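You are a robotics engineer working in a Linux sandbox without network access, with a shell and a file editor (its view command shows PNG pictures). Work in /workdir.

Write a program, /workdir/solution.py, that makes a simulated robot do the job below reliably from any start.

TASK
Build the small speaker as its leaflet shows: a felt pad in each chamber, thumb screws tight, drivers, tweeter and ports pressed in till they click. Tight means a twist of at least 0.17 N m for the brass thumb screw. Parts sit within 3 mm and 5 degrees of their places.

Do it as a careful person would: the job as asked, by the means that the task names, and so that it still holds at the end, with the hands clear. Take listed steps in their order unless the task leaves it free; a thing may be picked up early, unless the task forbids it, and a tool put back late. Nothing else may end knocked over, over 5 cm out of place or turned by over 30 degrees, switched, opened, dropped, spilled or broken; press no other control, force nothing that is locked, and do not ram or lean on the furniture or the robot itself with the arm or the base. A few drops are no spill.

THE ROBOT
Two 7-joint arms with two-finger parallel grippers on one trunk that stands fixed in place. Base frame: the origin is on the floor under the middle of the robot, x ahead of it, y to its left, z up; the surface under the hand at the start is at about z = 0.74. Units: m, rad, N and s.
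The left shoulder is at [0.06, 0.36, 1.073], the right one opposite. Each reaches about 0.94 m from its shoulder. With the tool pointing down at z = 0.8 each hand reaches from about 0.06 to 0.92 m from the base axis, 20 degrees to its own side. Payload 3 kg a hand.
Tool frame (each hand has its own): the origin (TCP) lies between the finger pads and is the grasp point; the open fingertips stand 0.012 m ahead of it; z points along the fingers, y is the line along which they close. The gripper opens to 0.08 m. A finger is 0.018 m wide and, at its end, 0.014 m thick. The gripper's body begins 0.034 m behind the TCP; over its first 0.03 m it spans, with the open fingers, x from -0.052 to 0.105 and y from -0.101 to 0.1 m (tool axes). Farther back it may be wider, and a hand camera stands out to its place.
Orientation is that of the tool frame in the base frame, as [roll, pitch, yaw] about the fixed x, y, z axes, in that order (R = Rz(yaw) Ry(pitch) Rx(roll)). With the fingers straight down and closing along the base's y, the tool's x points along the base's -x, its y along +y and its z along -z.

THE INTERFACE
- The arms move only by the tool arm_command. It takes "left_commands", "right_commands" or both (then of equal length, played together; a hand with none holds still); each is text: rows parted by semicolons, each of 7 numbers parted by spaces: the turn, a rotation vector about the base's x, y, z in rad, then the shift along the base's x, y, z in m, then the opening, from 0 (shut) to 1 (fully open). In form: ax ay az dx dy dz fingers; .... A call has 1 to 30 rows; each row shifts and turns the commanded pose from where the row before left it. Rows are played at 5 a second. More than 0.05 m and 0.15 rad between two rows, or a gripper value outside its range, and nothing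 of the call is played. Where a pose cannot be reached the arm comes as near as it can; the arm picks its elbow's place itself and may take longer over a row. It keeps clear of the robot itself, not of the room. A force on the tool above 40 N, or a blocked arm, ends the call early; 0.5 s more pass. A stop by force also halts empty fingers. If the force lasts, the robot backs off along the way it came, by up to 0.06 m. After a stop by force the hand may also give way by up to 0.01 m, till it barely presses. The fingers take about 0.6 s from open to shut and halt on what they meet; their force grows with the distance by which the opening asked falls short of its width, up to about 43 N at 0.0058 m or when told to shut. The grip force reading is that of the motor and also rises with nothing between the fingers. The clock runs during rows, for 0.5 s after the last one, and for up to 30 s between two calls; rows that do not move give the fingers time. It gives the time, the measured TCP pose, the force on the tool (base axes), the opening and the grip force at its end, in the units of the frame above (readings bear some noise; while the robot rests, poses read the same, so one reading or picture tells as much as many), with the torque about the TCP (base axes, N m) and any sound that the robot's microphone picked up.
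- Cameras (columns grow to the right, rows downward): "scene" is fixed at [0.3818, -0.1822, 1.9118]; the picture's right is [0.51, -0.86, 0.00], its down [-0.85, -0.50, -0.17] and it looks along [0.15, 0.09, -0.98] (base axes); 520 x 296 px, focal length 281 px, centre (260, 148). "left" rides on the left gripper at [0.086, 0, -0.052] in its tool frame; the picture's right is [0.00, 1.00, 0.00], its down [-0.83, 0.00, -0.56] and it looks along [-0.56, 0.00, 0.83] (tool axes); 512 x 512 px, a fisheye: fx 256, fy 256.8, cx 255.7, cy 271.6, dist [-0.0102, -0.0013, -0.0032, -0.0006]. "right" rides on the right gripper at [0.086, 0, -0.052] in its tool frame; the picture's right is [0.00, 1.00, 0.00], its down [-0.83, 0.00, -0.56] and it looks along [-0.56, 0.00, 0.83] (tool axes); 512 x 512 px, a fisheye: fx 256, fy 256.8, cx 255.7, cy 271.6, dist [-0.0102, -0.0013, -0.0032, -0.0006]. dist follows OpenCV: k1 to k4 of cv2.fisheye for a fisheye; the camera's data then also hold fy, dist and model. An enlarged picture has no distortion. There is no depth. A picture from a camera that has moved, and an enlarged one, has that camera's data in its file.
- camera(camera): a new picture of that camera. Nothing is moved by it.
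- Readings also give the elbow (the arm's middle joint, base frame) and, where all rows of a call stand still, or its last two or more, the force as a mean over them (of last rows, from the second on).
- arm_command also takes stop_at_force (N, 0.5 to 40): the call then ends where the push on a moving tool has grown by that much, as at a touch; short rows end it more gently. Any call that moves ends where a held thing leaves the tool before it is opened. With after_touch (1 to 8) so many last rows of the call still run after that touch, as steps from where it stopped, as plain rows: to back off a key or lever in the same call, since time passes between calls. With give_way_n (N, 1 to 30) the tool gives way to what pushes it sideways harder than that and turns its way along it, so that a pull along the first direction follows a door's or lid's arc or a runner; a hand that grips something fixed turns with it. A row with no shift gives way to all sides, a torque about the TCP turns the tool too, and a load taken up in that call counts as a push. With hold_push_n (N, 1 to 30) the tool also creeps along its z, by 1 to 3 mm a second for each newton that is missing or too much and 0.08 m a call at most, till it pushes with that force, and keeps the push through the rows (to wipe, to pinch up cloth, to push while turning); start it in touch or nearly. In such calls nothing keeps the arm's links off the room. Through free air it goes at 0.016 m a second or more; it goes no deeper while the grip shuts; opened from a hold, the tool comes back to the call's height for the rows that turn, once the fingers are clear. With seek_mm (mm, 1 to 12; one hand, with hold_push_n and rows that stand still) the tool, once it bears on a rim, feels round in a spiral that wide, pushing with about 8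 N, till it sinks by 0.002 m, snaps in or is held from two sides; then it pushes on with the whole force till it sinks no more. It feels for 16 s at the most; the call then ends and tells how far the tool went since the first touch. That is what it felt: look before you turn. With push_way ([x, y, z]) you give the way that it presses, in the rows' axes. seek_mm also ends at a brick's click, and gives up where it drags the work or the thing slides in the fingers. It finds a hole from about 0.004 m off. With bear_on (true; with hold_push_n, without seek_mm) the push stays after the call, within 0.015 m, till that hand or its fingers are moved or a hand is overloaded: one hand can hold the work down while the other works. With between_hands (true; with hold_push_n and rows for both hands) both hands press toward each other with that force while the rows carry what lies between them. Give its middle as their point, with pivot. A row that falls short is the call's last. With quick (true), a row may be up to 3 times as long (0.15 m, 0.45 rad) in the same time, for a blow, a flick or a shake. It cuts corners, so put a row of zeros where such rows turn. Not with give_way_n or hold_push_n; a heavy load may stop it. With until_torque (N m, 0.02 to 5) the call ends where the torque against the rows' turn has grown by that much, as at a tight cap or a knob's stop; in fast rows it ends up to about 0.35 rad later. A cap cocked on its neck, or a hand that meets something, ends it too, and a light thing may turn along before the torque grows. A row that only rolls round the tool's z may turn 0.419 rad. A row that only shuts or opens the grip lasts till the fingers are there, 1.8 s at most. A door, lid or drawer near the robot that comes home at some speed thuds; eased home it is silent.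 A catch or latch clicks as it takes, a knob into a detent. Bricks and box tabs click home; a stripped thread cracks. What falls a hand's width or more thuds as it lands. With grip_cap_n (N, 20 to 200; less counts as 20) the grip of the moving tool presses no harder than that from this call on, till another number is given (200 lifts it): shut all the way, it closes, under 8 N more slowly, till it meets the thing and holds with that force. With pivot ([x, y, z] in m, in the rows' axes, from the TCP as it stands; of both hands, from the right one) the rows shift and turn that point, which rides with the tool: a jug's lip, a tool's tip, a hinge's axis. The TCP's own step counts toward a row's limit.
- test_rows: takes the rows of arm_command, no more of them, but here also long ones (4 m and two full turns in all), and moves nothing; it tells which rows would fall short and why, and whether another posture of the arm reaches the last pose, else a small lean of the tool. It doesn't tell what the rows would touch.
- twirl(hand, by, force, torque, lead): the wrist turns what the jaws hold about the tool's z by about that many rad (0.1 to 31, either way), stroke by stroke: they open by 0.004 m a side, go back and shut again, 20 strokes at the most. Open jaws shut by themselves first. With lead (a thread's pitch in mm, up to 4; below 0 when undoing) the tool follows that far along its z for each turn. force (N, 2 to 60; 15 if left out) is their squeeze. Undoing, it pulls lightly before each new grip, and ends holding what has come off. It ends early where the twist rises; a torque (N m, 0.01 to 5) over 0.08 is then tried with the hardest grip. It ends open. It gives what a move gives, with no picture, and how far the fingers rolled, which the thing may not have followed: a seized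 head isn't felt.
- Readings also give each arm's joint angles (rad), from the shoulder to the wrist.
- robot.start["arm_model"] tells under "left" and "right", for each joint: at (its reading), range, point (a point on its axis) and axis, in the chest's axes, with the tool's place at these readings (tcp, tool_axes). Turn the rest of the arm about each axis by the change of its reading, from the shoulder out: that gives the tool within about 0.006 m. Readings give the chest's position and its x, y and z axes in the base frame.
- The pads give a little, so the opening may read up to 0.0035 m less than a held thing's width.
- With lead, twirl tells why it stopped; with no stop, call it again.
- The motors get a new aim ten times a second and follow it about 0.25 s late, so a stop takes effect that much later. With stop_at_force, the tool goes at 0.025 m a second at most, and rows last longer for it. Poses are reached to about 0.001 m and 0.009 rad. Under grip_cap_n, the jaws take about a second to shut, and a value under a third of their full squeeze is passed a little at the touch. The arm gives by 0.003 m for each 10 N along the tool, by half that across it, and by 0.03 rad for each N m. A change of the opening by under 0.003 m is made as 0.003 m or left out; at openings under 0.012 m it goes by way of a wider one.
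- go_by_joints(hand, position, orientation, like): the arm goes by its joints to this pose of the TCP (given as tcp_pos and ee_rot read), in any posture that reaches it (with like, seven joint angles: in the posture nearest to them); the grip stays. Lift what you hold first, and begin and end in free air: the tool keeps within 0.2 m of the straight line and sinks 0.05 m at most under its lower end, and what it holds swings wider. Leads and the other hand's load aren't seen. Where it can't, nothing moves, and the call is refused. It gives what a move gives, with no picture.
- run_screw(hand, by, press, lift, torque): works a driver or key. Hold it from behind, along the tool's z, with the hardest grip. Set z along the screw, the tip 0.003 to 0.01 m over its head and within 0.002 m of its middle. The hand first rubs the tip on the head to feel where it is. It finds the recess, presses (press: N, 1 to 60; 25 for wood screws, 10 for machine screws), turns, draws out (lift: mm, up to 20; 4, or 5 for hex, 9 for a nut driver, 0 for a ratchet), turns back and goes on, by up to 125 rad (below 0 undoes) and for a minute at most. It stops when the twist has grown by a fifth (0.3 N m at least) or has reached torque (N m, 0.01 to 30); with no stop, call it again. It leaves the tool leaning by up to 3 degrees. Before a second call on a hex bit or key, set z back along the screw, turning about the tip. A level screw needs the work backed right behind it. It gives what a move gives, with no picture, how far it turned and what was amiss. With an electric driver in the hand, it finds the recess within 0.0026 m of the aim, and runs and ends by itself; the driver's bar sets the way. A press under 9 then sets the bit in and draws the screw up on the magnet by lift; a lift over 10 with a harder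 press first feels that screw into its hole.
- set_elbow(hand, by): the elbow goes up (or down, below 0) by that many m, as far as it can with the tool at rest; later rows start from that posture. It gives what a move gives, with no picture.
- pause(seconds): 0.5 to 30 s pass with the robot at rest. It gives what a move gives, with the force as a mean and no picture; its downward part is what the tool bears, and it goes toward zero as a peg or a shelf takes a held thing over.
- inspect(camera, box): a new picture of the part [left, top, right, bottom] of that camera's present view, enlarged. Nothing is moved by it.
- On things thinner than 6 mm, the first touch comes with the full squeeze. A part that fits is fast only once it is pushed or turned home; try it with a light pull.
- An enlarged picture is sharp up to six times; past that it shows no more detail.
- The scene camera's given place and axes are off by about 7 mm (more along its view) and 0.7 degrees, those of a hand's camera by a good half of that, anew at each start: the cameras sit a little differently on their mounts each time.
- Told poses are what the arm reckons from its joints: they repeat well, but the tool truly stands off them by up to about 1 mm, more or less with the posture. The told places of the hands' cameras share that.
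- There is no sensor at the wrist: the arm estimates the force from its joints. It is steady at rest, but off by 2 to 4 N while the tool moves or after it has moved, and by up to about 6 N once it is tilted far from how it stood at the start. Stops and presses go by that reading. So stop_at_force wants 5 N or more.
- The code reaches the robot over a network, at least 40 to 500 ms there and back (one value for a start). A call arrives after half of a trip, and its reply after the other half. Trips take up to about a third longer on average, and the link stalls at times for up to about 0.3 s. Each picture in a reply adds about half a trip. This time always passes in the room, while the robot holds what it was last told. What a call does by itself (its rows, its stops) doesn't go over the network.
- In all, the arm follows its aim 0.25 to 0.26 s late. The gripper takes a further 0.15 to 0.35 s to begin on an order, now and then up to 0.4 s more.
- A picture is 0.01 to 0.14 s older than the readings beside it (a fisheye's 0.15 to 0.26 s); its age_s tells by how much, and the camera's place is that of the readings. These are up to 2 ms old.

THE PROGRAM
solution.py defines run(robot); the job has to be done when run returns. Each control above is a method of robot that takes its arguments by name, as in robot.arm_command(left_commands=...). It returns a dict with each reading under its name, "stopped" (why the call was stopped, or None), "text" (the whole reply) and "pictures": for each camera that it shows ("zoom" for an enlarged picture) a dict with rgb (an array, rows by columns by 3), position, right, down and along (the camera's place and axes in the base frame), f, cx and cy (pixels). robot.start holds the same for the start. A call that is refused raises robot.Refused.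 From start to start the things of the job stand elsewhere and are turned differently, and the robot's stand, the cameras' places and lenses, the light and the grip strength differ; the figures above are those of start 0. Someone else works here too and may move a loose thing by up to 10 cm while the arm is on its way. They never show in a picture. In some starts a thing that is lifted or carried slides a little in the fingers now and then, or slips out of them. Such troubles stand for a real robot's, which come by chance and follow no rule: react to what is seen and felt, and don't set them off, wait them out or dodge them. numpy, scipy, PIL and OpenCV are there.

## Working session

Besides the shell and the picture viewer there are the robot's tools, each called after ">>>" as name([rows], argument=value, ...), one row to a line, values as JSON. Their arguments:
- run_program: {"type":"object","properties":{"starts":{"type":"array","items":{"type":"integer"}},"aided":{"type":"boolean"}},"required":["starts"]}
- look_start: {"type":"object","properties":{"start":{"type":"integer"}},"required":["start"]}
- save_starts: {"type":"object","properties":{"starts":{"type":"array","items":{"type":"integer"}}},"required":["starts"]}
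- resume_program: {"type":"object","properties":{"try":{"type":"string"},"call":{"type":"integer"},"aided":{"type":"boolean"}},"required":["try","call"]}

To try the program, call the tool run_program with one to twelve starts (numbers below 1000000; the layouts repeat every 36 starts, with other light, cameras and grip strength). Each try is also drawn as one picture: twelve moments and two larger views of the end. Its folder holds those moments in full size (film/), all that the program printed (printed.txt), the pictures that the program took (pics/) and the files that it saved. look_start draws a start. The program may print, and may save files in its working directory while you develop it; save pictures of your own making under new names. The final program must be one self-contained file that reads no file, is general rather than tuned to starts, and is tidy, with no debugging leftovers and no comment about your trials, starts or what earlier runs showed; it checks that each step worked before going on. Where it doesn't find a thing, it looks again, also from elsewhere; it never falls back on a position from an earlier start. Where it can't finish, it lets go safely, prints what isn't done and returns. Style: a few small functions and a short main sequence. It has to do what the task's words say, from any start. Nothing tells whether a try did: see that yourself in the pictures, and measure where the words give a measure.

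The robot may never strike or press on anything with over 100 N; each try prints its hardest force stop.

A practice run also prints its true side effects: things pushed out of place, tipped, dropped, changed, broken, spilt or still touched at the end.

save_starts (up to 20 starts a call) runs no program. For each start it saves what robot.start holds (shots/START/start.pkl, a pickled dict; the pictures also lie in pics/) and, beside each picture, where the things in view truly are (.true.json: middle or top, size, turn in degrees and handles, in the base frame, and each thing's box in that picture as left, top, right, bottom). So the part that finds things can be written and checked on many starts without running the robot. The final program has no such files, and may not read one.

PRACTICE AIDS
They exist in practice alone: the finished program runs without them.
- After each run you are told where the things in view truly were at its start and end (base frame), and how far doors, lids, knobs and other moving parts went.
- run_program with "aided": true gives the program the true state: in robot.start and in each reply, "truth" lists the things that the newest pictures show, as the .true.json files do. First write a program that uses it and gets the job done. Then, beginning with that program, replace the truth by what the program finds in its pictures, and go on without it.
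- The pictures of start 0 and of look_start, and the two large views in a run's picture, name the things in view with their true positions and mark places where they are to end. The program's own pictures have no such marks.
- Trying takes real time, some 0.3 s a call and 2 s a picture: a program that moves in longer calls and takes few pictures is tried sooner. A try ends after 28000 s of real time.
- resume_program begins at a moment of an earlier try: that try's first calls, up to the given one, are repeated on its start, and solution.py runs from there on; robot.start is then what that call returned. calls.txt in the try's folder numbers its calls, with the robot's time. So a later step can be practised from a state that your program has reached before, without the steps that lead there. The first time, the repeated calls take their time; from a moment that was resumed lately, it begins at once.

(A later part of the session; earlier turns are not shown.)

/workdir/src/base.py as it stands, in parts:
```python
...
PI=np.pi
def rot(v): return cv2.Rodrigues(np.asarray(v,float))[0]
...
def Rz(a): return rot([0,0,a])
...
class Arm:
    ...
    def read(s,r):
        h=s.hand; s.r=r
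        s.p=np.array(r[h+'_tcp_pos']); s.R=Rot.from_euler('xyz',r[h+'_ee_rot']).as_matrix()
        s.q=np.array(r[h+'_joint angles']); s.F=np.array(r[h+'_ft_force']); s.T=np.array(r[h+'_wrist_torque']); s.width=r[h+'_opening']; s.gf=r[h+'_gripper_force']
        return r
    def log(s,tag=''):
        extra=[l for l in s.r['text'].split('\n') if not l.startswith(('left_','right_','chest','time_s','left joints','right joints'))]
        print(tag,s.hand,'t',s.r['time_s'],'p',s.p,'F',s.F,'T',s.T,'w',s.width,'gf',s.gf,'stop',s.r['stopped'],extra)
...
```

```bash
cd /workdir; cat > src/view.py <<'E'
class View:
    def __init__(s,pic,mount=np.zeros(6)):
        s.pic=pic; s.rgb=pic['rgb']
        R=np.array([pic['right'],pic['down'],pic['along']]).T
        u,_,vt=np.linalg.svd(R); s.R0=u@vt; s.p0=np.array(pic['position'],float)
        s.f=np.array([pic['f'],pic.get('fy',pic['f'])]); s.c=np.array([pic['cx'],pic['cy']]); s.k=pic.get('dist')
        s.set(mount)
    def set(s,m):
        s.p=s.p0+s.R0@m[:3]; s.R=s.R0@rot(m[3:])
    def project(s,X):
        c=(np.asarray(X)-s.p)@s.R
        if s.k is None: return c[...,:2]/np.maximum(c[...,2:],1e-4)*s.f+s.c
        r=np.maximum(np.hypot(c[...,0],c[...,1]),1e-9); t=np.arctan2(r,c[...,2]); t2=np.minimum(t,1.5)**2; k=s.k
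        return c[...,:2]*(t*(1+t2*(k[0]+t2*(k[1]+t2*(k[2]+t2*k[3]))))/r)[...,None]*s.f+s.c
    def ortho(s,c,half,z,res,yaw=0):
        hx,hy=half
        a,b=np.meshgrid(np.arange(-hx,hx+res/2,res),np.arange(hy,-hy-res/2,-res))
        X=np.stack([a,b,0*a],-1)@Rz(yaw).T+[c[0],c[1],z]
        uv=s.project(X).astype(np.float32)
        return cv2.remap(s.rgb,uv[...,0],uv[...,1],cv2.INTER_CUBIC)
E
cat > t1.py <<'E'
exec(open('src/base.py').read()); exec(open('src/view.py').read())
from PIL import Image
data,truth=pickle.load(open('runs/005_start9/data.pkl','rb'))
cab=[t for t in truth if 'cabinet' in t['name']][0]
ims=[]
for tag,h,pic,p,R in data:
    if tag=='cal': ims.append(View(pic).ortho(cab['centre'],(0.18,0.09),0.84,0.0005,np.radians(cab['yaw'])))
Image.fromarray(np.vstack([np.hstack(ims[i:i+2]) for i in range(0,8,2)])).save('m.png')
print([ (t['name'],t['size']) for t in truth if t['name'] not in ('felt pad','brass thumb screw')])
E
python3 t1.py
```

```text
[('small speaker cabinet', [0.32, 0.14, 0.1]), ('window brace', [0.103, 0.009, 0.076]), ('window brace', [0.103, 0.009, 0.076]), ('small baffle', [0.304, 0.124, 0.012]), ('cone driver', [0.06, 0.06, 0.045]), ('cone driver', [0.06, 0.06, 0.045]), ('dome tweeter', [0.046, 0.046, 0.027]), ('port tube', [0.034, 0.034, 0.051]), ('port tube', [0.034, 0.034, 0.051]), ('brace rack', [0.13, 0.1, 0.027]), ('baffle rest', [0.096, 0.11, 0.022])]
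```

View /workdir/m.png

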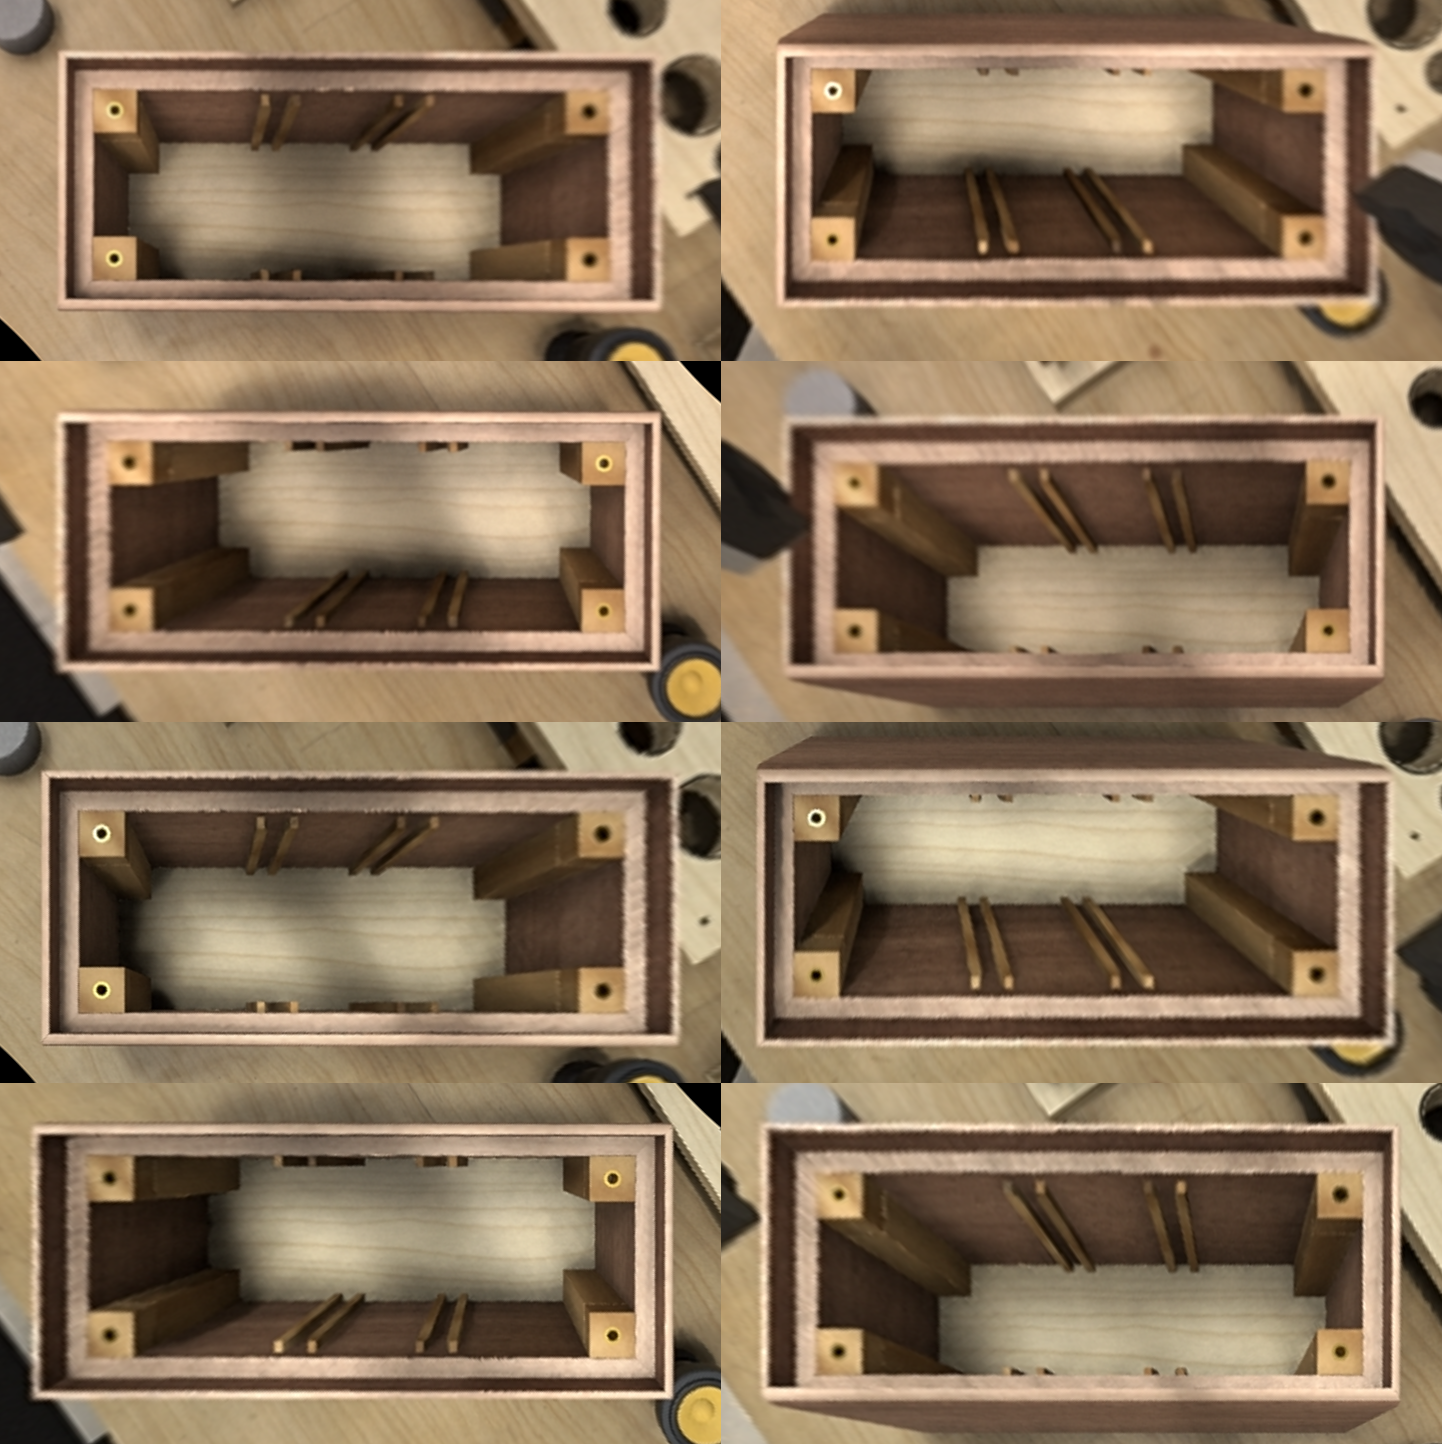

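```bash
cd /workdir; cat > src/fit.py <<'E'
def pose(x,y,z,yaw):
    T=np.eye(4); T[:3,:3]=Rz(yaw); T[:3,3]=x,y,z; return T
def at(T,X): return np.asarray(X)@T[:3,:3].T+T[:3,3]
# an edge sample: point(3), direction to the bright side(3), wall normal that must face the camera(3)
def line(a,b,bright,wall=(0,0,1),gap=0.004):
    a,b=np.array(a,float),np.array(b,float); n=max(2,int(np.linalg.norm(b-a)/gap))
    P=a+np.outer((np.arange(n)+.5)/n,b-a)
    return np.hstack([P,np.tile(np.r_[bright,wall],(n,1))])
def ring(x,y,z,r,out=1,n=24):
    a=np.arange(n)*2*PI/n; B=np.c_[np.cos(a),np.sin(a),0*a]
    return np.hstack([B*r+[x,y,z],B*out,np.tile([0,0,1],(n,1))])
def frame(hx,hy,z,out,cut=0.003,wall=0):
    E=[]
    for s in (1,-1):
        E.append(line((cut-hx,s*hy,z),(hx-cut,s*hy,z),(0,s*out,0),(0,s*wall,0) if wall else (0,0,1)))
        E.append(line((s*hx,cut-hy,z),(s*hx,hy-cut,z),(s*out,0,0),(s*wall,0,0) if wall else (0,0,1)))
    return np.vstack(E)
def grey(view):
    if not hasattr(view,'g'): view.g=cv2.GaussianBlur(view.rgb.astype(np.float32).mean(2),(0,0),0.6)
    return view.g
def hits(view,T,E,reach):
    X=at(T,E[:,:3]); B=E[:,3:6]@T[:3,:3].T; W=E[:,6:9]@T[:3,:3].T
    uv=view.project(X); t=view.project(X+1e-3*np.cross(T[:3,2],B))-uv; b=view.project(X+1e-3*B)-uv
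    n=np.c_[-t[:,1],t[:,0]]/np.linalg.norm(t,axis=1)[:,None]
    px=(n*b).sum(1); n*=np.sign(px)[:,None]; px=np.abs(px)*1e3
    s=np.linspace(-1,1,25)[None]*np.maximum(reach*px,1.5)[:,None]
    P=(uv[:,None]+s[...,None]*n[:,None]).astype(np.float32); d=0.7*n[:,None].astype(np.float32)
    hi,lo=(cv2.remap(grey(view),Q[...,0].copy(),Q[...,1].copy(),cv2.INTER_CUBIC) for Q in (P+d,P-d))
    g=(hi-lo)/100; i=np.arange(len(X)); k=np.argmax(g[:,1:-1]*(1-0.3*np.linspace(-1,1,23)**2),1)+1
    w=np.clip(g-0.7*g[i,k][:,None],0,None)*(np.abs(s-s[i,k][:,None])<2.0)
    off=(w*s).sum(1)/np.maximum(w.sum(1),1e-9)
    ray=view.p-X; ray/=np.linalg.norm(ray,axis=1)[:,None]
    seen=((W*ray).sum(1)>0.12)&(uv>4).all(1)&(uv<507).all(1)
    ok=seen&(g[i,k]>0.06)&(k>1)&(k<23)
    return ok,uv+off[:,None]*n,n,seen
def fit(views,model,x0,reaches,prior=None,mount=None):
    "model(x)->(T,E); mount(x)-> sets views"
    x=np.array(x0,float)
    for reach in reaches:
        if mount: mount(x)
        H=[hits(v,*model(x),reach) for v in views]
        def res(x):
            if mount: mount(x)
            T,E=model(x); X=at(T,E[:,:3])
            r=[((v.project(X[ok])-uv[ok])*n[ok]).sum(1) for v,(ok,uv,n,_) in zip(views,H)]
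            return np.concatenate(r+([prior(x)] if prior else []))
        s=least_squares(res,x,loss='cauchy',f_scale=max(0.4,reach*300),x_scale='jac',diff_step=None,max_nfev=15); x=s.x
    if mount: mount(x)
    n=sum(h[3].sum() for h in H)
    return x,(np.abs(s.fun)<1).sum()/max(n,1),np.median(np.abs(s.fun))
E
cat > t2.py <<'E'
for f in 'base view fit'.split(): exec(open(f'src/{f}.py').read())
from PIL import Image
def cabE(d):
    ix,iy,ir,lx,ly,wx,wy,zl=d
    return np.vstack([ring(sx*ix,sy*iy,zl,ir,n=16) for sx in(1,-1) for sy in (1,-1)]+[frame(wx,wy,zl,1,cut=0.026),frame(lx,ly,0.1,1,wall=-1),frame(lx,ly,zl,-1,wall=-1)])
def fixn(E): return E
d0=np.array([0.132,0.041,0.002,0.1555,0.0655,0.143,0.053,0.088])
for st in (0,1,2,7,9):
  data,truth=pickle.load(open(f'runs/005_start{st}/data.pkl','rb'))
  cab=[t for t in truth if 'cabinet' in t['name']][0]
  for hand in ('left','right'):
    V=[View(pic) for tag,h,pic,p,R in data if tag=='cal' and h==hand]
    E=cabE(d0)
    def mount(x):
        for v in V: v.set(x[3:9])
    best=None
    for dz in (-0.012,-0.006,0,0.006,0.012):
        x0=np.r_[cab['centre'][:2],np.radians(cab['yaw']),0,0,dz,0,0,0]
        r=fit(V,lambda x:(pose(x[0],x[1],0.74,x[2]),E),x0,[0.006,0.004,0.003],mount=mount,prior=lambda x:x[3:9]/[.01,.01,.02,.01,.01,.01])
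        if best is None or r[1]>best[1]: best=r
    x=best[0]
    import builtins
    def cabE2(d):
        Ea=E.copy()
        ix,iy,ir,lx,ly,wx,wy,zl=d
        P=Ea[:,:3]; P0=E[:,:3]
        P[:64,0]=np.sign(P0[:64,0])*ix+E[:64,3]*ir; P[:64,1]=np.sign(P0[:64,1])*iy+E[:64,4]*ir
        for ax,old,new in ((0,d0[3],lx),(1,d0[4],ly),(0,d0[5],wx),(1,d0[6],wy)):
            m=np.isclose(np.abs(P0[:,ax]),old,atol=1e-9)&(np.abs(E[:,3+ax])==1); m[:64]=False; P[m,ax]=np.sign(P0[m,ax])*new
        P[np.isclose(P0[:,2],d0[7]),2]=zl
        return Ea
    r=fit(V,lambda x:(pose(x[0],x[1],0.74,x[2]),cabE2(x[9:])),np.r_[x,d0],[0.003,0.003,0.002,0.0015],mount=mount)
    x=r[0]
    print(st,hand,((x[:2]-cab['centre'][:2])*1e3).round(1),(np.degrees(x[2])-cab['yaw']).round(2),(x[3:6]*1e3).round(1),np.degrees(x[6:9]).round(2),(x[9:]*1e3).round(1),np.round(r[1:],2))
E
time python3 t2.py
```

```text
0 left [1.3 0.3] -0.97 [4.6 1.9 0.9] [-0.35 -0.42  0.76] [130.7  41.    2.7 153.   63.1 142.3  52.7  89. ] [0.98 0.21]
0 right [ 0.5 -0.7] -0.21 [-3.1 -0.2 -3.5] [-1.07  0.37  0.26] [131.6  41.2   2.8 153.9  63.4 143.4  53.2  88.4] [0.99 0.17]
1 left [-0.3 -2.8] -0.44 [-0.6 -0.4 -0.1] [ 0.11  0.05 -0.34] [132.6  41.6   2.9 155.   63.9 144.4  53.4  88.5] [0.97 0.15]
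1 right [-0.8 -0.7] -0.36 [-0.2  2.7 -8.3] [ 0.05  0.19 -0.25] [132.3  41.4   2.7 154.6  63.8 143.9  53.3  88.9] [0.96 0.19]
2 left [ 1.5 -1.6] -0.25 [-0.5  0.9 -9. ] [-0.11 -0.03  0.19] [131.9  41.3   2.9 154.   63.6 143.6  53.2  88.5] [0.96 0.16]
2 right [-0.9  0.4] 0.37 [-4.1  2.  -0.2] [ 0.67  0.56 -0.06] [131.9  41.3   2.8 153.9  63.5 143.3  53.1  88.7] [0.97 0.19]
7 left [1.9 0.7] -0.34 [-1.1  1.8 -4.8] [-0.25 -0.29  0.42] [132.   41.3   2.6 154.4  63.8 143.4  53.1  89.3] [0.98 0.17]
7 right [0.2 0.1] -2.88 [ 9.   2.9 -9.3] [ 0.35 -1.81  2.44] [134.2  42.8   3.  157.3  65.8 145.8  54.9  88.8] [0.8  0.14]
9 left [-1.9  0.2] -0.0 [ 1.4 -1.2  2.8] [-0.    0.2   0.04] [131.3  41.    2.8 153.3  63.4 142.9  52.8  88.6] [0.98 0.15]
9 right [-0.5  0.3] -0.5 [-1.1  0.7 -9.3] [-0.15  0.14  0.53] [131.2  41.    2.6 153.4  63.6 142.7  52.8  89.2] [0.97 0.16]
real	0m11.135s
user	0m21.323s
sys	0m0.128s
```

```bash
cd /workdir; cat > t3.py <<'E'
for f in 'base view fit'.split(): exec(open(f'src/{f}.py').read())
from PIL import Image
def cabE(d):
    ix,iy,ir,lx,ly,wx,wy,zl=d
    return np.vstack([ring(sx*ix,sy*iy,zl,ir,n=16) for sx in(1,-1) for sy in (1,-1)]+[frame(wx,wy,zl,1,cut=0.026),frame(lx,ly,0.1,1,wall=-1),frame(lx,ly,zl,-1,wall=-1)])
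d0=np.array([0.131,0.041,0.0028,0.1531,0.0632,0.1426,0.0527,0.088])
M={}
for st in (0,1,2,7,9):
  data,truth=pickle.load(open(f'runs/005_start{st}/data.pkl','rb'))
  cab=[t for t in truth if 'cabinet' in t['name']][0]
  for hand in ('left','right'):
    V=[View(pic) for tag,h,pic,p,R in data if tag=='cal' and h==hand]
    E=cabE(d0)
    def mount(x):
        for v in V: v.set(x[3:9])
    best=None
    for dz in (-0.012,-0.006,0,0.006,0.012):
        x0=np.r_[cab['centre'][:2],np.radians(cab['yaw']),0,0,dz,0,0,0]
        r=fit(V,lambda x:(pose(x[0],x[1],0.74,x[2]),E),x0,[0.006,0.004,0.003,0.002],mount=mount,prior=lambda x:x[3:9]/[.003,.003,.01,.003,.003,.003])
        if best is None or r[1]>best[1]: best=r
    x=best[0]; r=best; M[st,hand]=x
    print(st,hand,((x[:2]-cab['centre'][:2])*1e3).round(1),(np.degrees(x[2])-cab['yaw']).round(2),(x[3:6]*1e3).round(1),np.degrees(x[6:9]).round(2),np.round(r[1:],2))
    for v in V:
        y=fit([v],lambda x:(pose(x[0],x[1],x[3],x[2]),E),np.r_[x[:3],0.74],[0.003,0.002])[0]
        print('      ',((y[[0,1,3]]-[x[0],x[1],0.74])*1e3).round(1),np.degrees(y[2]-x[2]).round(2),end='')
    print()
pickle.dump(M,open('M.pkl','wb'))
E
time python3 t3.py
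```

```text
0 left [1.3 0.3] -0.97 [4.7 1.7 1.2] [-0.31 -0.44  0.77] [0.97 0.29]
       [-1.1  1.2  1.5] 1.12       [ 0.9 -0.4  2.9] 0.72       [-0.1  0.1 -0.1] 1.21       [ 0.5  0.  -1.4] 1.39
0 right [ 0.5 -0.7] -0.21 [-3.  -0.4 -2.1] [-1.07  0.36  0.25] [0.99 0.22]
       [-0.   2.3  0.6] -0.45       [-0.7 -2.5 -2.6] 0.44       [1.2 0.1 1.3] -0.07       [-0.1  0.8 -0.7] 0.87
1 left [-0.3 -2.8] -0.6 [-0.2 -0.5  2.7] [ 0.16 -0.06 -0.22] [0.97 0.24]
       [0.2 0.  0.1] -0.03       [-0.1  0.5  0.5] 0.02       [-0.2 -0.1  0.1] 0.04       [ 0.1 -0.5  0.2] -0.05
1 right [-0.8 -0.8] -0.56 [ 0.2  2.5 -5.8] [ 0.1   0.08 -0.07] [0.96 0.27]
       [-2.  -1.5 -2.2] -1.46       [-0.8 -0.3  0.3] -0.6       [ 1.8  1.4 -2.1] -1.3       [ 0.3  1.2 -1. ] -0.88
2 left [ 1.5 -1.6] -0.19 [-0.7  0.9 -7.4] [-0.06  0.01  0.14] [0.95 0.21]
       [-0.6  0.8 -1.2] -0.59       [-0.2  1.6  1.9] -0.99       [ 1.2 -0.8 -1.1] -0.53       [-0.4 -0.6  1.5] -0.42
2 right [-0.9  0.3] 0.46 [-4.3  2.1  1.2] [ 0.74  0.62 -0.12] [0.96 0.26]
       [0.6 0.9 0.2] 1.25       [-0.5  2.1  0.8] 1.76       [-0.1 -0.3  0.8] 0.78       [-1.  -1.1  0.2] 1.33
7 left [1.9 0.7] -0.26 [-1.2  1.1 -2.5] [-0.27 -0.27  0.34] [0.98 0.33]
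       [ 1.9  0.  -2.3] -0.31       [-1.7  1.8  0.4] -0.12       [-1.3 -0.  -1.2] -0.49       [-0.3  0.1 -0.1] 0.67
7 right [0.  0.1] -0.35 [4.9 2.1 0.1] [ 0.3  -0.39  0.36] [0.96 0.29]
       [-0.8  0.7  0.6] 0.1       [-0.4 -0.9 -1. ] -2.45       [ 0.1  0.4 -0.6] -0.63       [ 0.5  0.1 -0.3] -1.95
9 left [-1.9  0.2] 0.04 [ 1.3 -1.5  3.4] [0.   0.22 0.  ] [0.97 0.22]
       [-0.   0.2 -0.3] -0.03       [-0.1 -0.3 -0.3] 0.09       [0.  0.2 0.3] 0.01       [-0.1 -0.3  0.2] -0.06
9 right [-0.5  0.3] -0.22 [-1.5  0.5 -8.4] [-0.08  0.27  0.28] [0.97 0.31]
       [-1.4  0.8  0.5] -0.11       [ 2.1 -1.6 -0.7] -0.0       [ 1.7 -1.2  0.3] 0.06       [-1.9  1.9 -1.1] 0.2
real	0m8.472s
user	0m16.239s
sys	0m0.076s
```

```bash
cd /workdir; sed -i 's/x=best\[0\]; r=best; M\[st,hand\]=x/x=best[0]; r=best; M[st,hand]=x; mount(x)/' t3.py; sed -i 's/y=fit(\[v\],lambda x:(pose(x\[0\],x\[1\],x\[3\],x\[2\]),E),np.r_\[x\[:3\],0.74\],\[0.003,0.002\])\[0\]/y=fit([v],lambda x:(tl(x),E),np.r_[x[:3],0.74,0,0],[0.003,0.002])[0]/; s/np.degrees(y\[2\]-x\[2\]).round(2),end/np.degrees([y[4],y[5],y[2]-x[2]]).round(2),end/' t3.py; sed -i 's/^M={}/M={}\ndef tl(x):\n    T=pose(x[0],x[1],x[3]+0.09,x[2]); T[:3,:3]=rot([x[4],x[5],0])@T[:3,:3]; return T@pose(0,0,-0.09,0)/' t3.py; python3 t3.py
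```

```text
0 left [1.3 0.3] -0.97 [4.7 1.7 1.2] [-0.31 -0.44  0.77] [0.97 0.29]
       [-0.1  0.1 -0.1] [-0.11  0.   -0.16]       [-0.  -0.1 -0.2] [ 0.07 -0.06 -0.17]       [-0.  -0.5  0.1] [ 0.22 -0.07 -0.12]       [-0.1  0.3  0.1] [-0.02 -0.28  0.3 ]
0 right [ 0.5 -0.7] -0.21 [-3.  -0.4 -2.1] [-1.07  0.36  0.25] [0.99 0.22]
       [-0.2  0.1  0.5] [ 0.02 -0.32  0.05]       [-0.1 -0.1 -0.1] [-0.09 -0.26 -0.04]       [-0.1  0.3 -0.2] [-0.08  0.02  0.04]       [-0.1 -0.3 -0.3] [ 0.01 -0.19  0.03]
1 left [-0.3 -2.8] -0.6 [-0.2 -0.5  2.7] [ 0.16 -0.06 -0.22] [0.97 0.24]
       [ 0.2  0.1 -0. ] [-0.26 -0.03 -0.03]       [-0.2  0.6  0.5] [-0.   -0.08  0.08]       [-0.3 -0.1  0.1] [-0.1  -0.12  0.03]       [ 0.2 -0.5  0.3] [-0.06  0.03 -0.02]
1 right [-0.8 -0.8] -0.56 [ 0.2  2.5 -5.8] [ 0.1   0.08 -0.07] [0.96 0.27]
       [0.2 0.2 0.1] [-0.3  -0.1  -0.04]       [-0.3  0.1  0.4] [ 0.01 -0.04 -0.02]       [-0.1 -0.  -0. ] [ 0.09 -0.02  0.05]       [-0.  -0.4 -0.1] [-0.14 -0.    0.01]
2 left [ 1.5 -1.6] -0.19 [-0.7  0.9 -7.4] [-0.06  0.01  0.14] [0.95 0.21]
       [ 0.2 -0.1  0.1] [ 0.11 -0.12 -0.04]       [-0.5  0.2 -0.1] [-0.15 -0.16  0.16]       [-0.   0.1 -0. ] [-0.25  0.01  0.02]       [-0.1 -0.1 -0.2] [0.02 0.02 0.04]
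2 right [-0.9  0.3] 0.46 [-4.3  2.1  1.2] [ 0.74  0.62 -0.12] [0.96 0.26]
       [ 0.2 -0.2 -0.5] [ 0.45 -0.13 -0.05]       [-0.3  0.2 -0.1] [ 0.06 -0.07  0.13]       [-0.   0.   0.2] [-0.2   0.03  0.03]       [-0.1 -0.4  0.5] [0.14 0.09 0.1 ]
7 left [1.9 0.7] -0.26 [-1.2  1.1 -2.5] [-0.27 -0.27  0.34] [0.98 0.33]
       [0.1 0.1 0.1] [-0.22 -0.08 -0.04]       [-0.2  0.1  0.1] [ 0.08 -0.12  0.04]       [-0.2 -0.  -0.1] [ 0.08 -0.11  0.03]       [-0.1 -0.3  0.3] [-0.1  -0.08 -0.01]
7 right [0.  0.1] -0.35 [4.9 2.1 0.1] [ 0.3  -0.39  0.36] [0.96 0.29]
       [-0.1 -0.   0. ] [ 0.   -0.01 -0.03]       [-0.   0.2  0.3] [ 0.04 -0.12  0.05]       [-0.3 -0.  -0.2] [ 0.06 -0.12  0.02]       [ 0.  -0.4  0.3] [ 0.07 -0.1  -0.07]
9 left [-1.9  0.2] 0.04 [ 1.3 -1.5  3.4] [0.   0.22 0.  ] [0.97 0.22]
       [-0.1  0.1 -0.4] [ 0.31 -0.21 -0.04]       [-0.3 -0.2 -0.4] [-0.19  0.02  0.15]       [0.  0.2 0.3] [-0.08  0.03  0.02]       [ 0.1 -0.3  0. ] [ 0.24 -0.02  0.02]
9 right [-0.5  0.3] -0.22 [-1.5  0.5 -8.4] [-0.08  0.27  0.28] [0.97 0.31]
       [-0.1 -0.1 -0.2] [ 0.42 -0.28 -0.09]       [ 0.2  0.1 -0. ] [-0.16  0.16  0.01]       [-0.1 -0.  -0.2] [-0.25  0.18  0.01]       [-0.1 -0.1  0.2] [ 0.09 -0.12  0.06]
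```

```bash
cd /workdir; cat > t4.py <<'E'
for f in 'base view fit'.split(): exec(open(f'src/{f}.py').read())
from PIL import Image
import json
M=pickle.load(open('M.pkl','rb'))
def load(f):
    p=json.load(open(f+'.json')); p['rgb']=np.array(Image.open(f+'.png').convert('RGB')); return p
def grid(im,half,res,step=0.01):
    im=im.copy(); h,w=im.shape[:2]
    for k in range(-40,41):
        u=int(round((k*step+half[0])/res)); v=int(round((half[1]-k*step)/res))
        col=(255,0,0) if k%5==0 else (0,0,255)
        if 0<=u<w: im[::4,u]=col
        if 0<=v<h: im[v,::4]=col
    return im
if __name__=='__main__':
  st=2
  data,truth=pickle.load(open(f'runs/005_start{st}/data.pkl','rb'))
  b=[t for t in truth if t['name']=='small baffle'][0]
  x=M[st,'left']
  v=[View(pic,x[3:]) for tag,h,pic,p,R in data if tag=='baffle'][0]
  a=grid(v.ortho(np.array(b['centre'][:2])+[0.0015,-0.0016],(0.17,0.08),0.774,0.00025,np.radians(b['yaw'])),(0.17,0.08),0.00025)
  x=M[0,'left']
  v=View(load('runs/003_start0/pics/009_left'),x[3:])
  c=grid(v.ortho(x[:2],(0.17,0.08),0.823,0.00025,x[2]),(0.17,0.08),0.00025)
  Image.fromarray(np.vstack([a,c])).save('m.png')
E
python3 t4.py
```

```text
(no output)
```

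View /workdir/m.png

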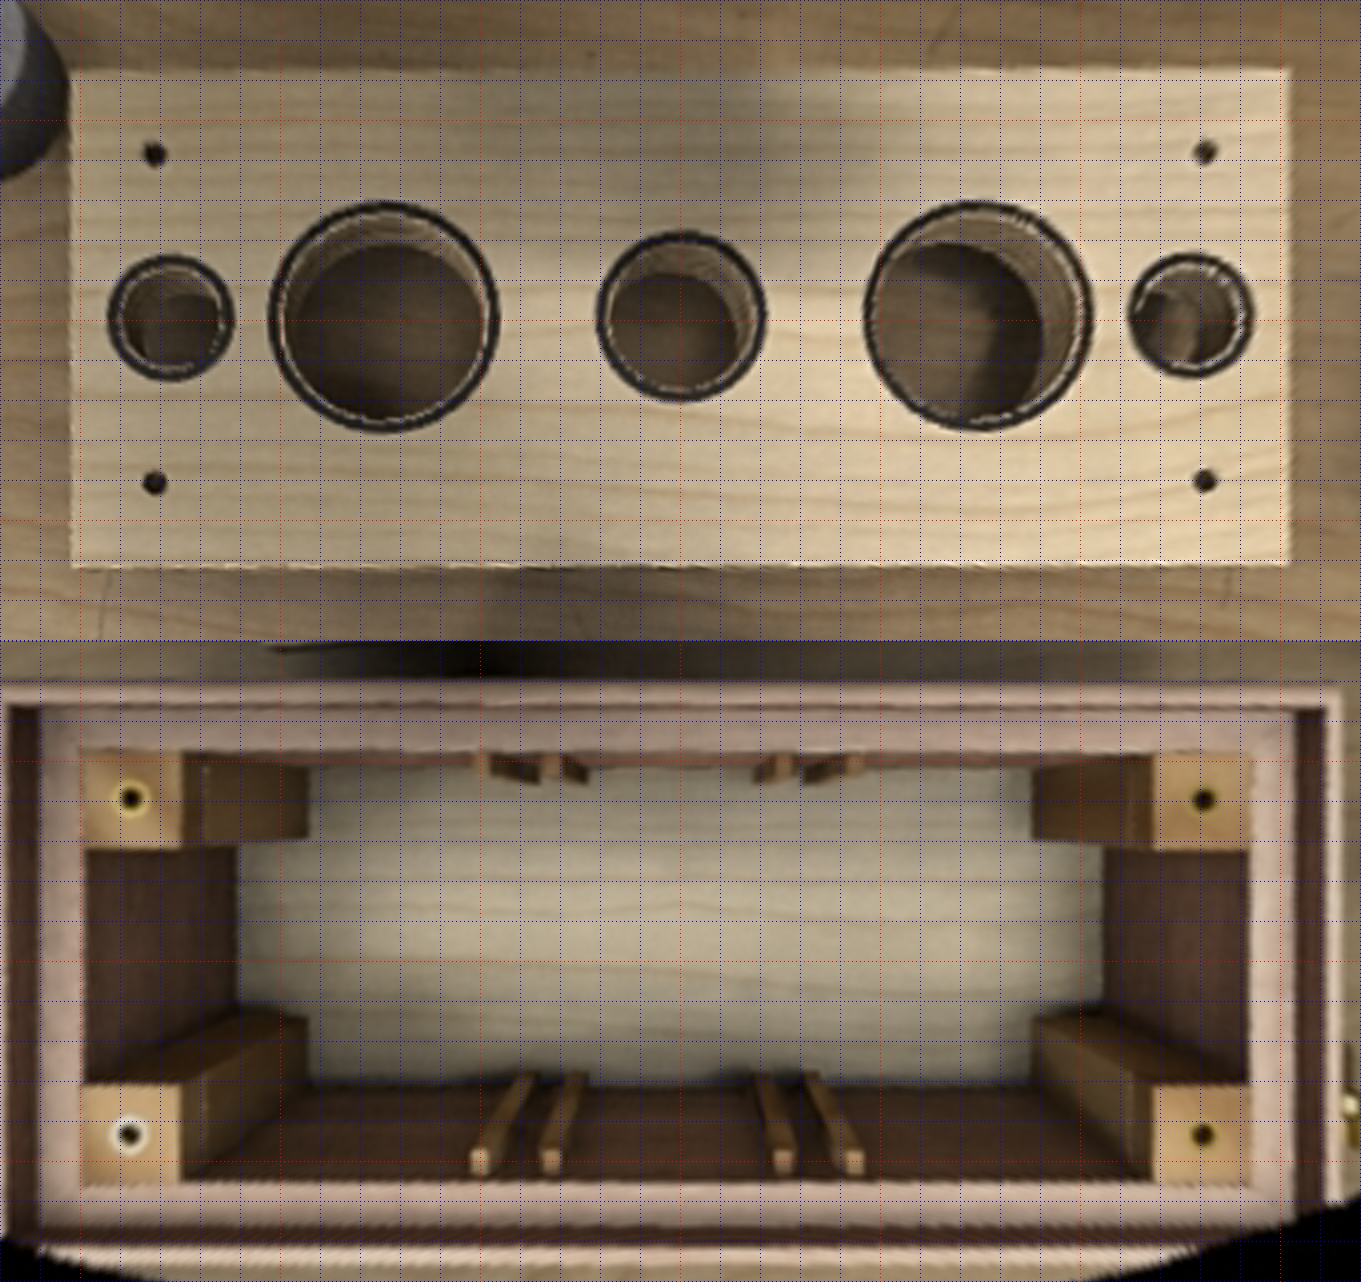

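```bash
cd /workdir; cat > t5.py <<'E'
exec(open('t4.py').read().split("if __name__")[0])
rows=[]
for st in (0,1,2,7,9):
  data,truth=pickle.load(open(f'runs/005_start{st}/data.pkl','rb'))
  V=[View(pic,M[st,h][3:]) for tag,h,pic,p,R in data if tag=='survey']
  half=(0.75,0.45); res=0.002; c=[0.7,0]
  a,b=np.meshgrid(np.arange(-half[0],half[0]+res/2,res),np.arange(half[1],-half[1]-res/2,-res))
  X=np.stack([a,b,0*a],-1)@Rz(-PI/2).T+[c[0],c[1],0.74]
  D=np.array([np.linalg.norm((X-v.p)[...,:2]-[0.07,0],axis=-1) for v in V]); k=D.argmin(0)
  I=np.array([v.ortho(c,half,0.74,res,-PI/2) for v in V])
  rows.append(grid(np.take_along_axis(I,k[None,...,None],0)[0],half,res,0.1))
rows.append(rows[0]*0)
Image.fromarray(np.vstack([np.hstack(rows[i:i+2]) for i in (0,2,4)])).save('m.png')
E
python3 t5.py
```

```text
(no output)
```

View /workdir/m.png

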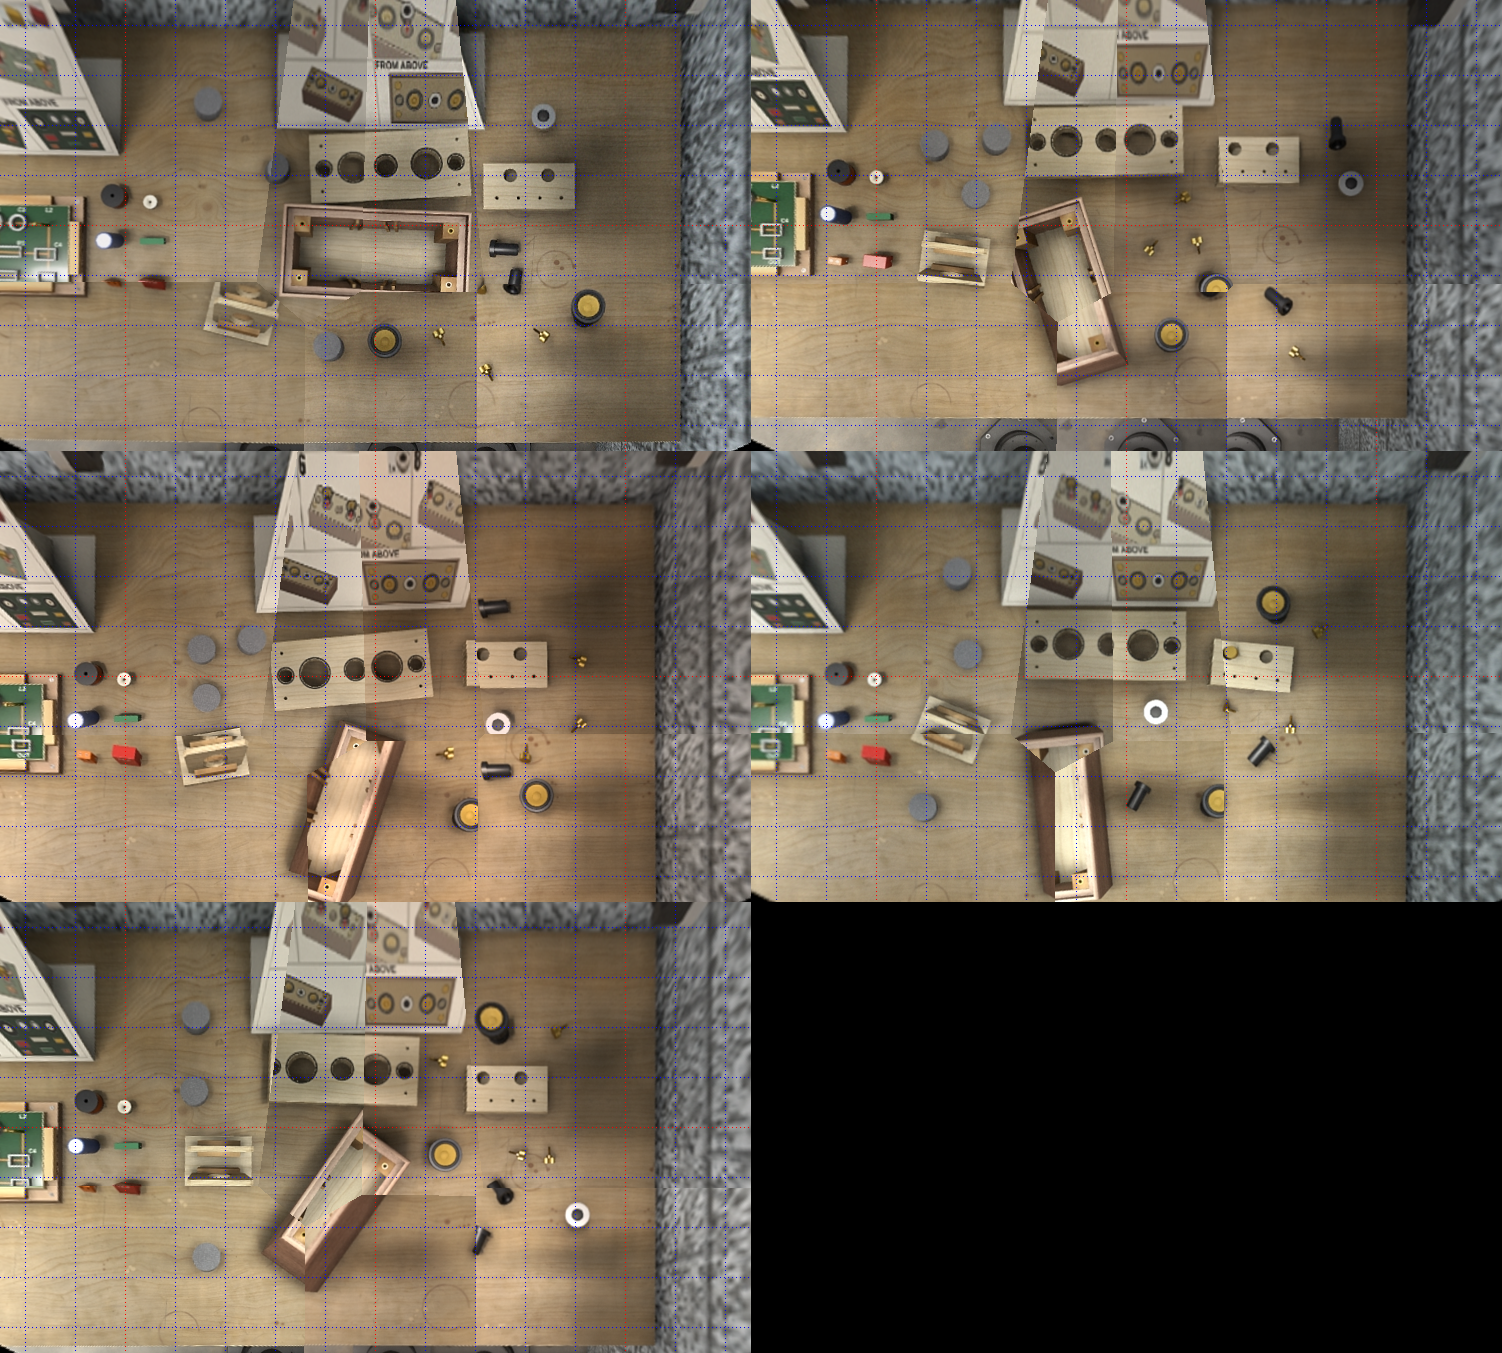

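```bash
cd /workdir; cat > t6.py <<'E'
exec(open('t4.py').read().split("if __name__")[0])
x=M[0,'right']
def side(v,c,axis,half=0.036,res=0.00015):
    c=np.array(c); axis=np.array(axis,float); r=np.cross(axis,v.p-c); r/=np.linalg.norm(r)
    a,b=np.meshgrid(np.arange(-half,half+res/2,res),np.arange(half,-half-res/2,-res))
    uv=v.project(c+a[...,None]*r+b[...,None]*axis).astype(np.float32)
    return grid(np.clip(cv2.remap(v.rgb,uv[...,0],uv[...,1],cv2.INTER_CUBIC)*1.5,0,255).astype(np.uint8),(half,half),res,0.005)
P='runs/003_start0/pics/'
V=lambda n: View(load(P+n),x[3:])
def ax(yaw,t): return rot([0,0,np.radians(yaw)])@rot([0,np.radians(t),0])@[0,0,1]
ims=[side(V('033_zoom'),[0.517,-0.417,0.762],[0,0,1]),side(V('042_zoom'),[0.899,-0.336,0.753],[0,0,1]),
 side(V('026_zoom'),[0.652,-0.261,0.755],ax(105,83)),side(V('028_zoom'),[0.48,-0.33,0.751],ax(-37,90))]
ims.append(grid(V('039_zoom').ortho([0.76,-0.29],(0.096,0.096),0.77,0.0004,-PI/2),(0.096,0.096),0.0004))
data,truth=pickle.load(open(f'runs/005_start7/data.pkl','rb'))
v=[View(pic,M[7,h][3:]) for tag,h,pic,p,R in data if tag=='survey'][2]
ims.append(grid(v.ortho([0.73,-0.25],(0.096,0.096),0.77,0.0004,-PI/2),(0.096,0.096),0.0004))
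Image.fromarray(np.vstack([np.hstack(ims[:3]),np.hstack(ims[3:])])).save('m.png')
E
python3 t6.py
```

```text
(no output)
```

View /workdir/m.png

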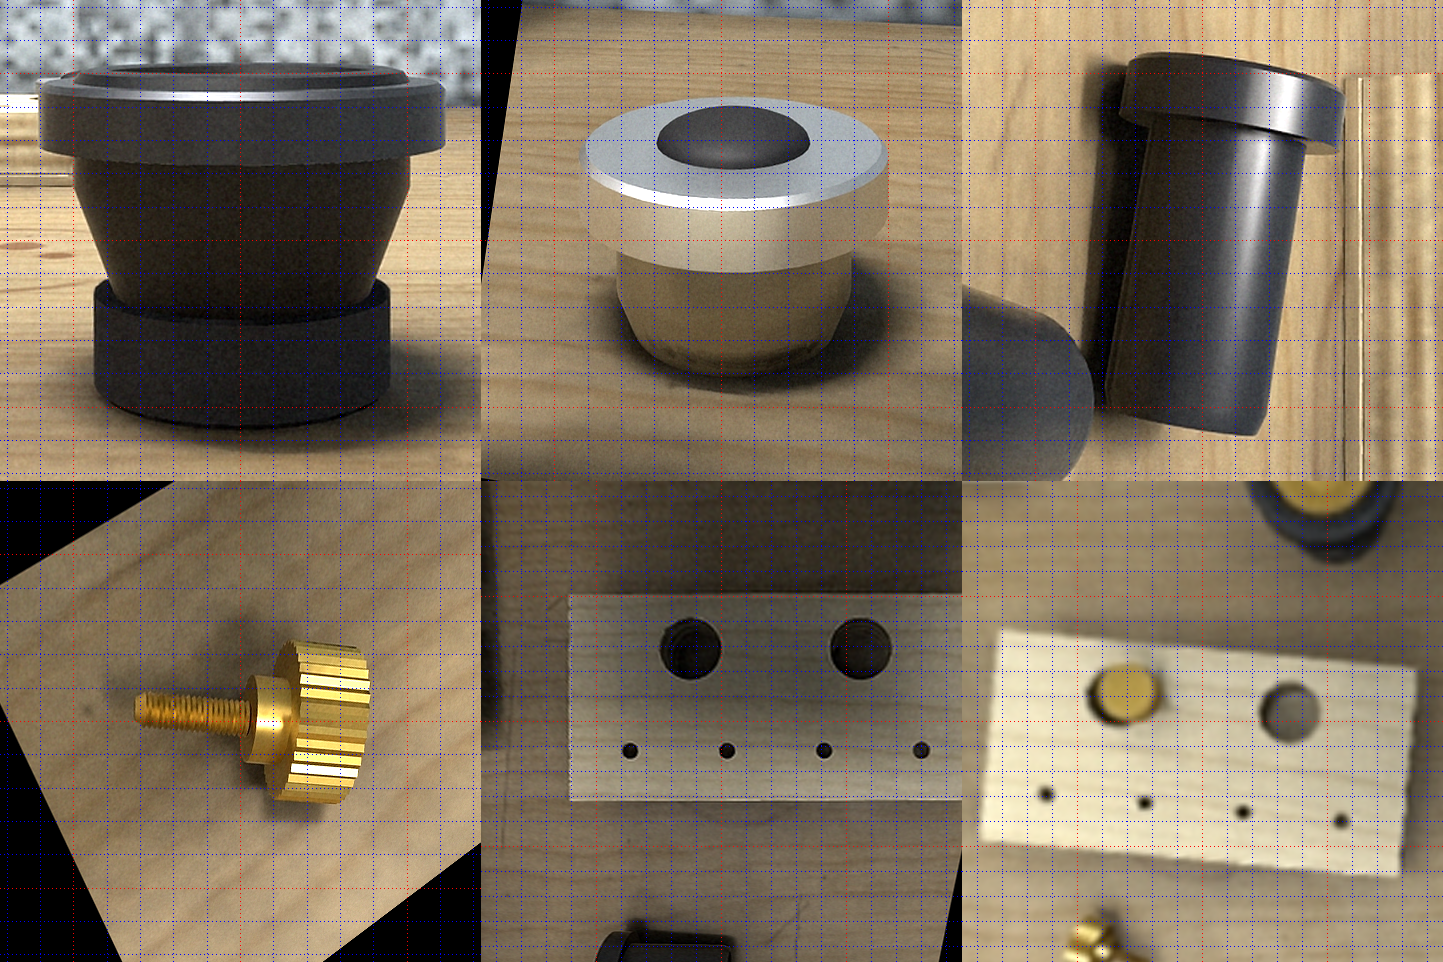

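```bash
cd /workdir; cat > t7.py <<'E'
exec(open('t4.py').read().split("if __name__")[0])
rows=[]
for st,k in ((0,1),(2,2),(7,3),(9,6)):
  data,truth=pickle.load(open(f'runs/005_start{st}/data.pkl','rb'))
  v=[View(pic,M[st,h][3:]) for tag,h,pic,p,R in data if tag=='survey'][k]
  o=v.ortho(v.p[:2]+[0.08,0],(0.28,0.22),0.755,0.0012,-PI/2)
  l=np.log(o.astype(np.float32)+6); a=l[...,0]-l[...,1]; b=l[...,1]-l[...,2]; g=l[...,1]
  print(st,np.median(a),np.median(b),np.median(g))
  a-=np.median(a); b-=np.median(b)
  f=lambda x,s: cv2.applyColorMap(np.clip(128+x/s*128,0,255).astype(np.uint8),cv2.COLORMAP_TURBO)[...,::-1]
  rows.append(np.hstack([o,f(a,0.4),f(b,0.8)]))
Image.fromarray(np.vstack(rows)).save('m.png')
E
python3 t7.py
```

```text
0 0.12228966 0.22587919 4.8121843
2 0.2063365 0.28223228 4.624973
7 0.097455025 0.2202406 5.0039463
9 0.11860561 0.24512243 4.8598123
```

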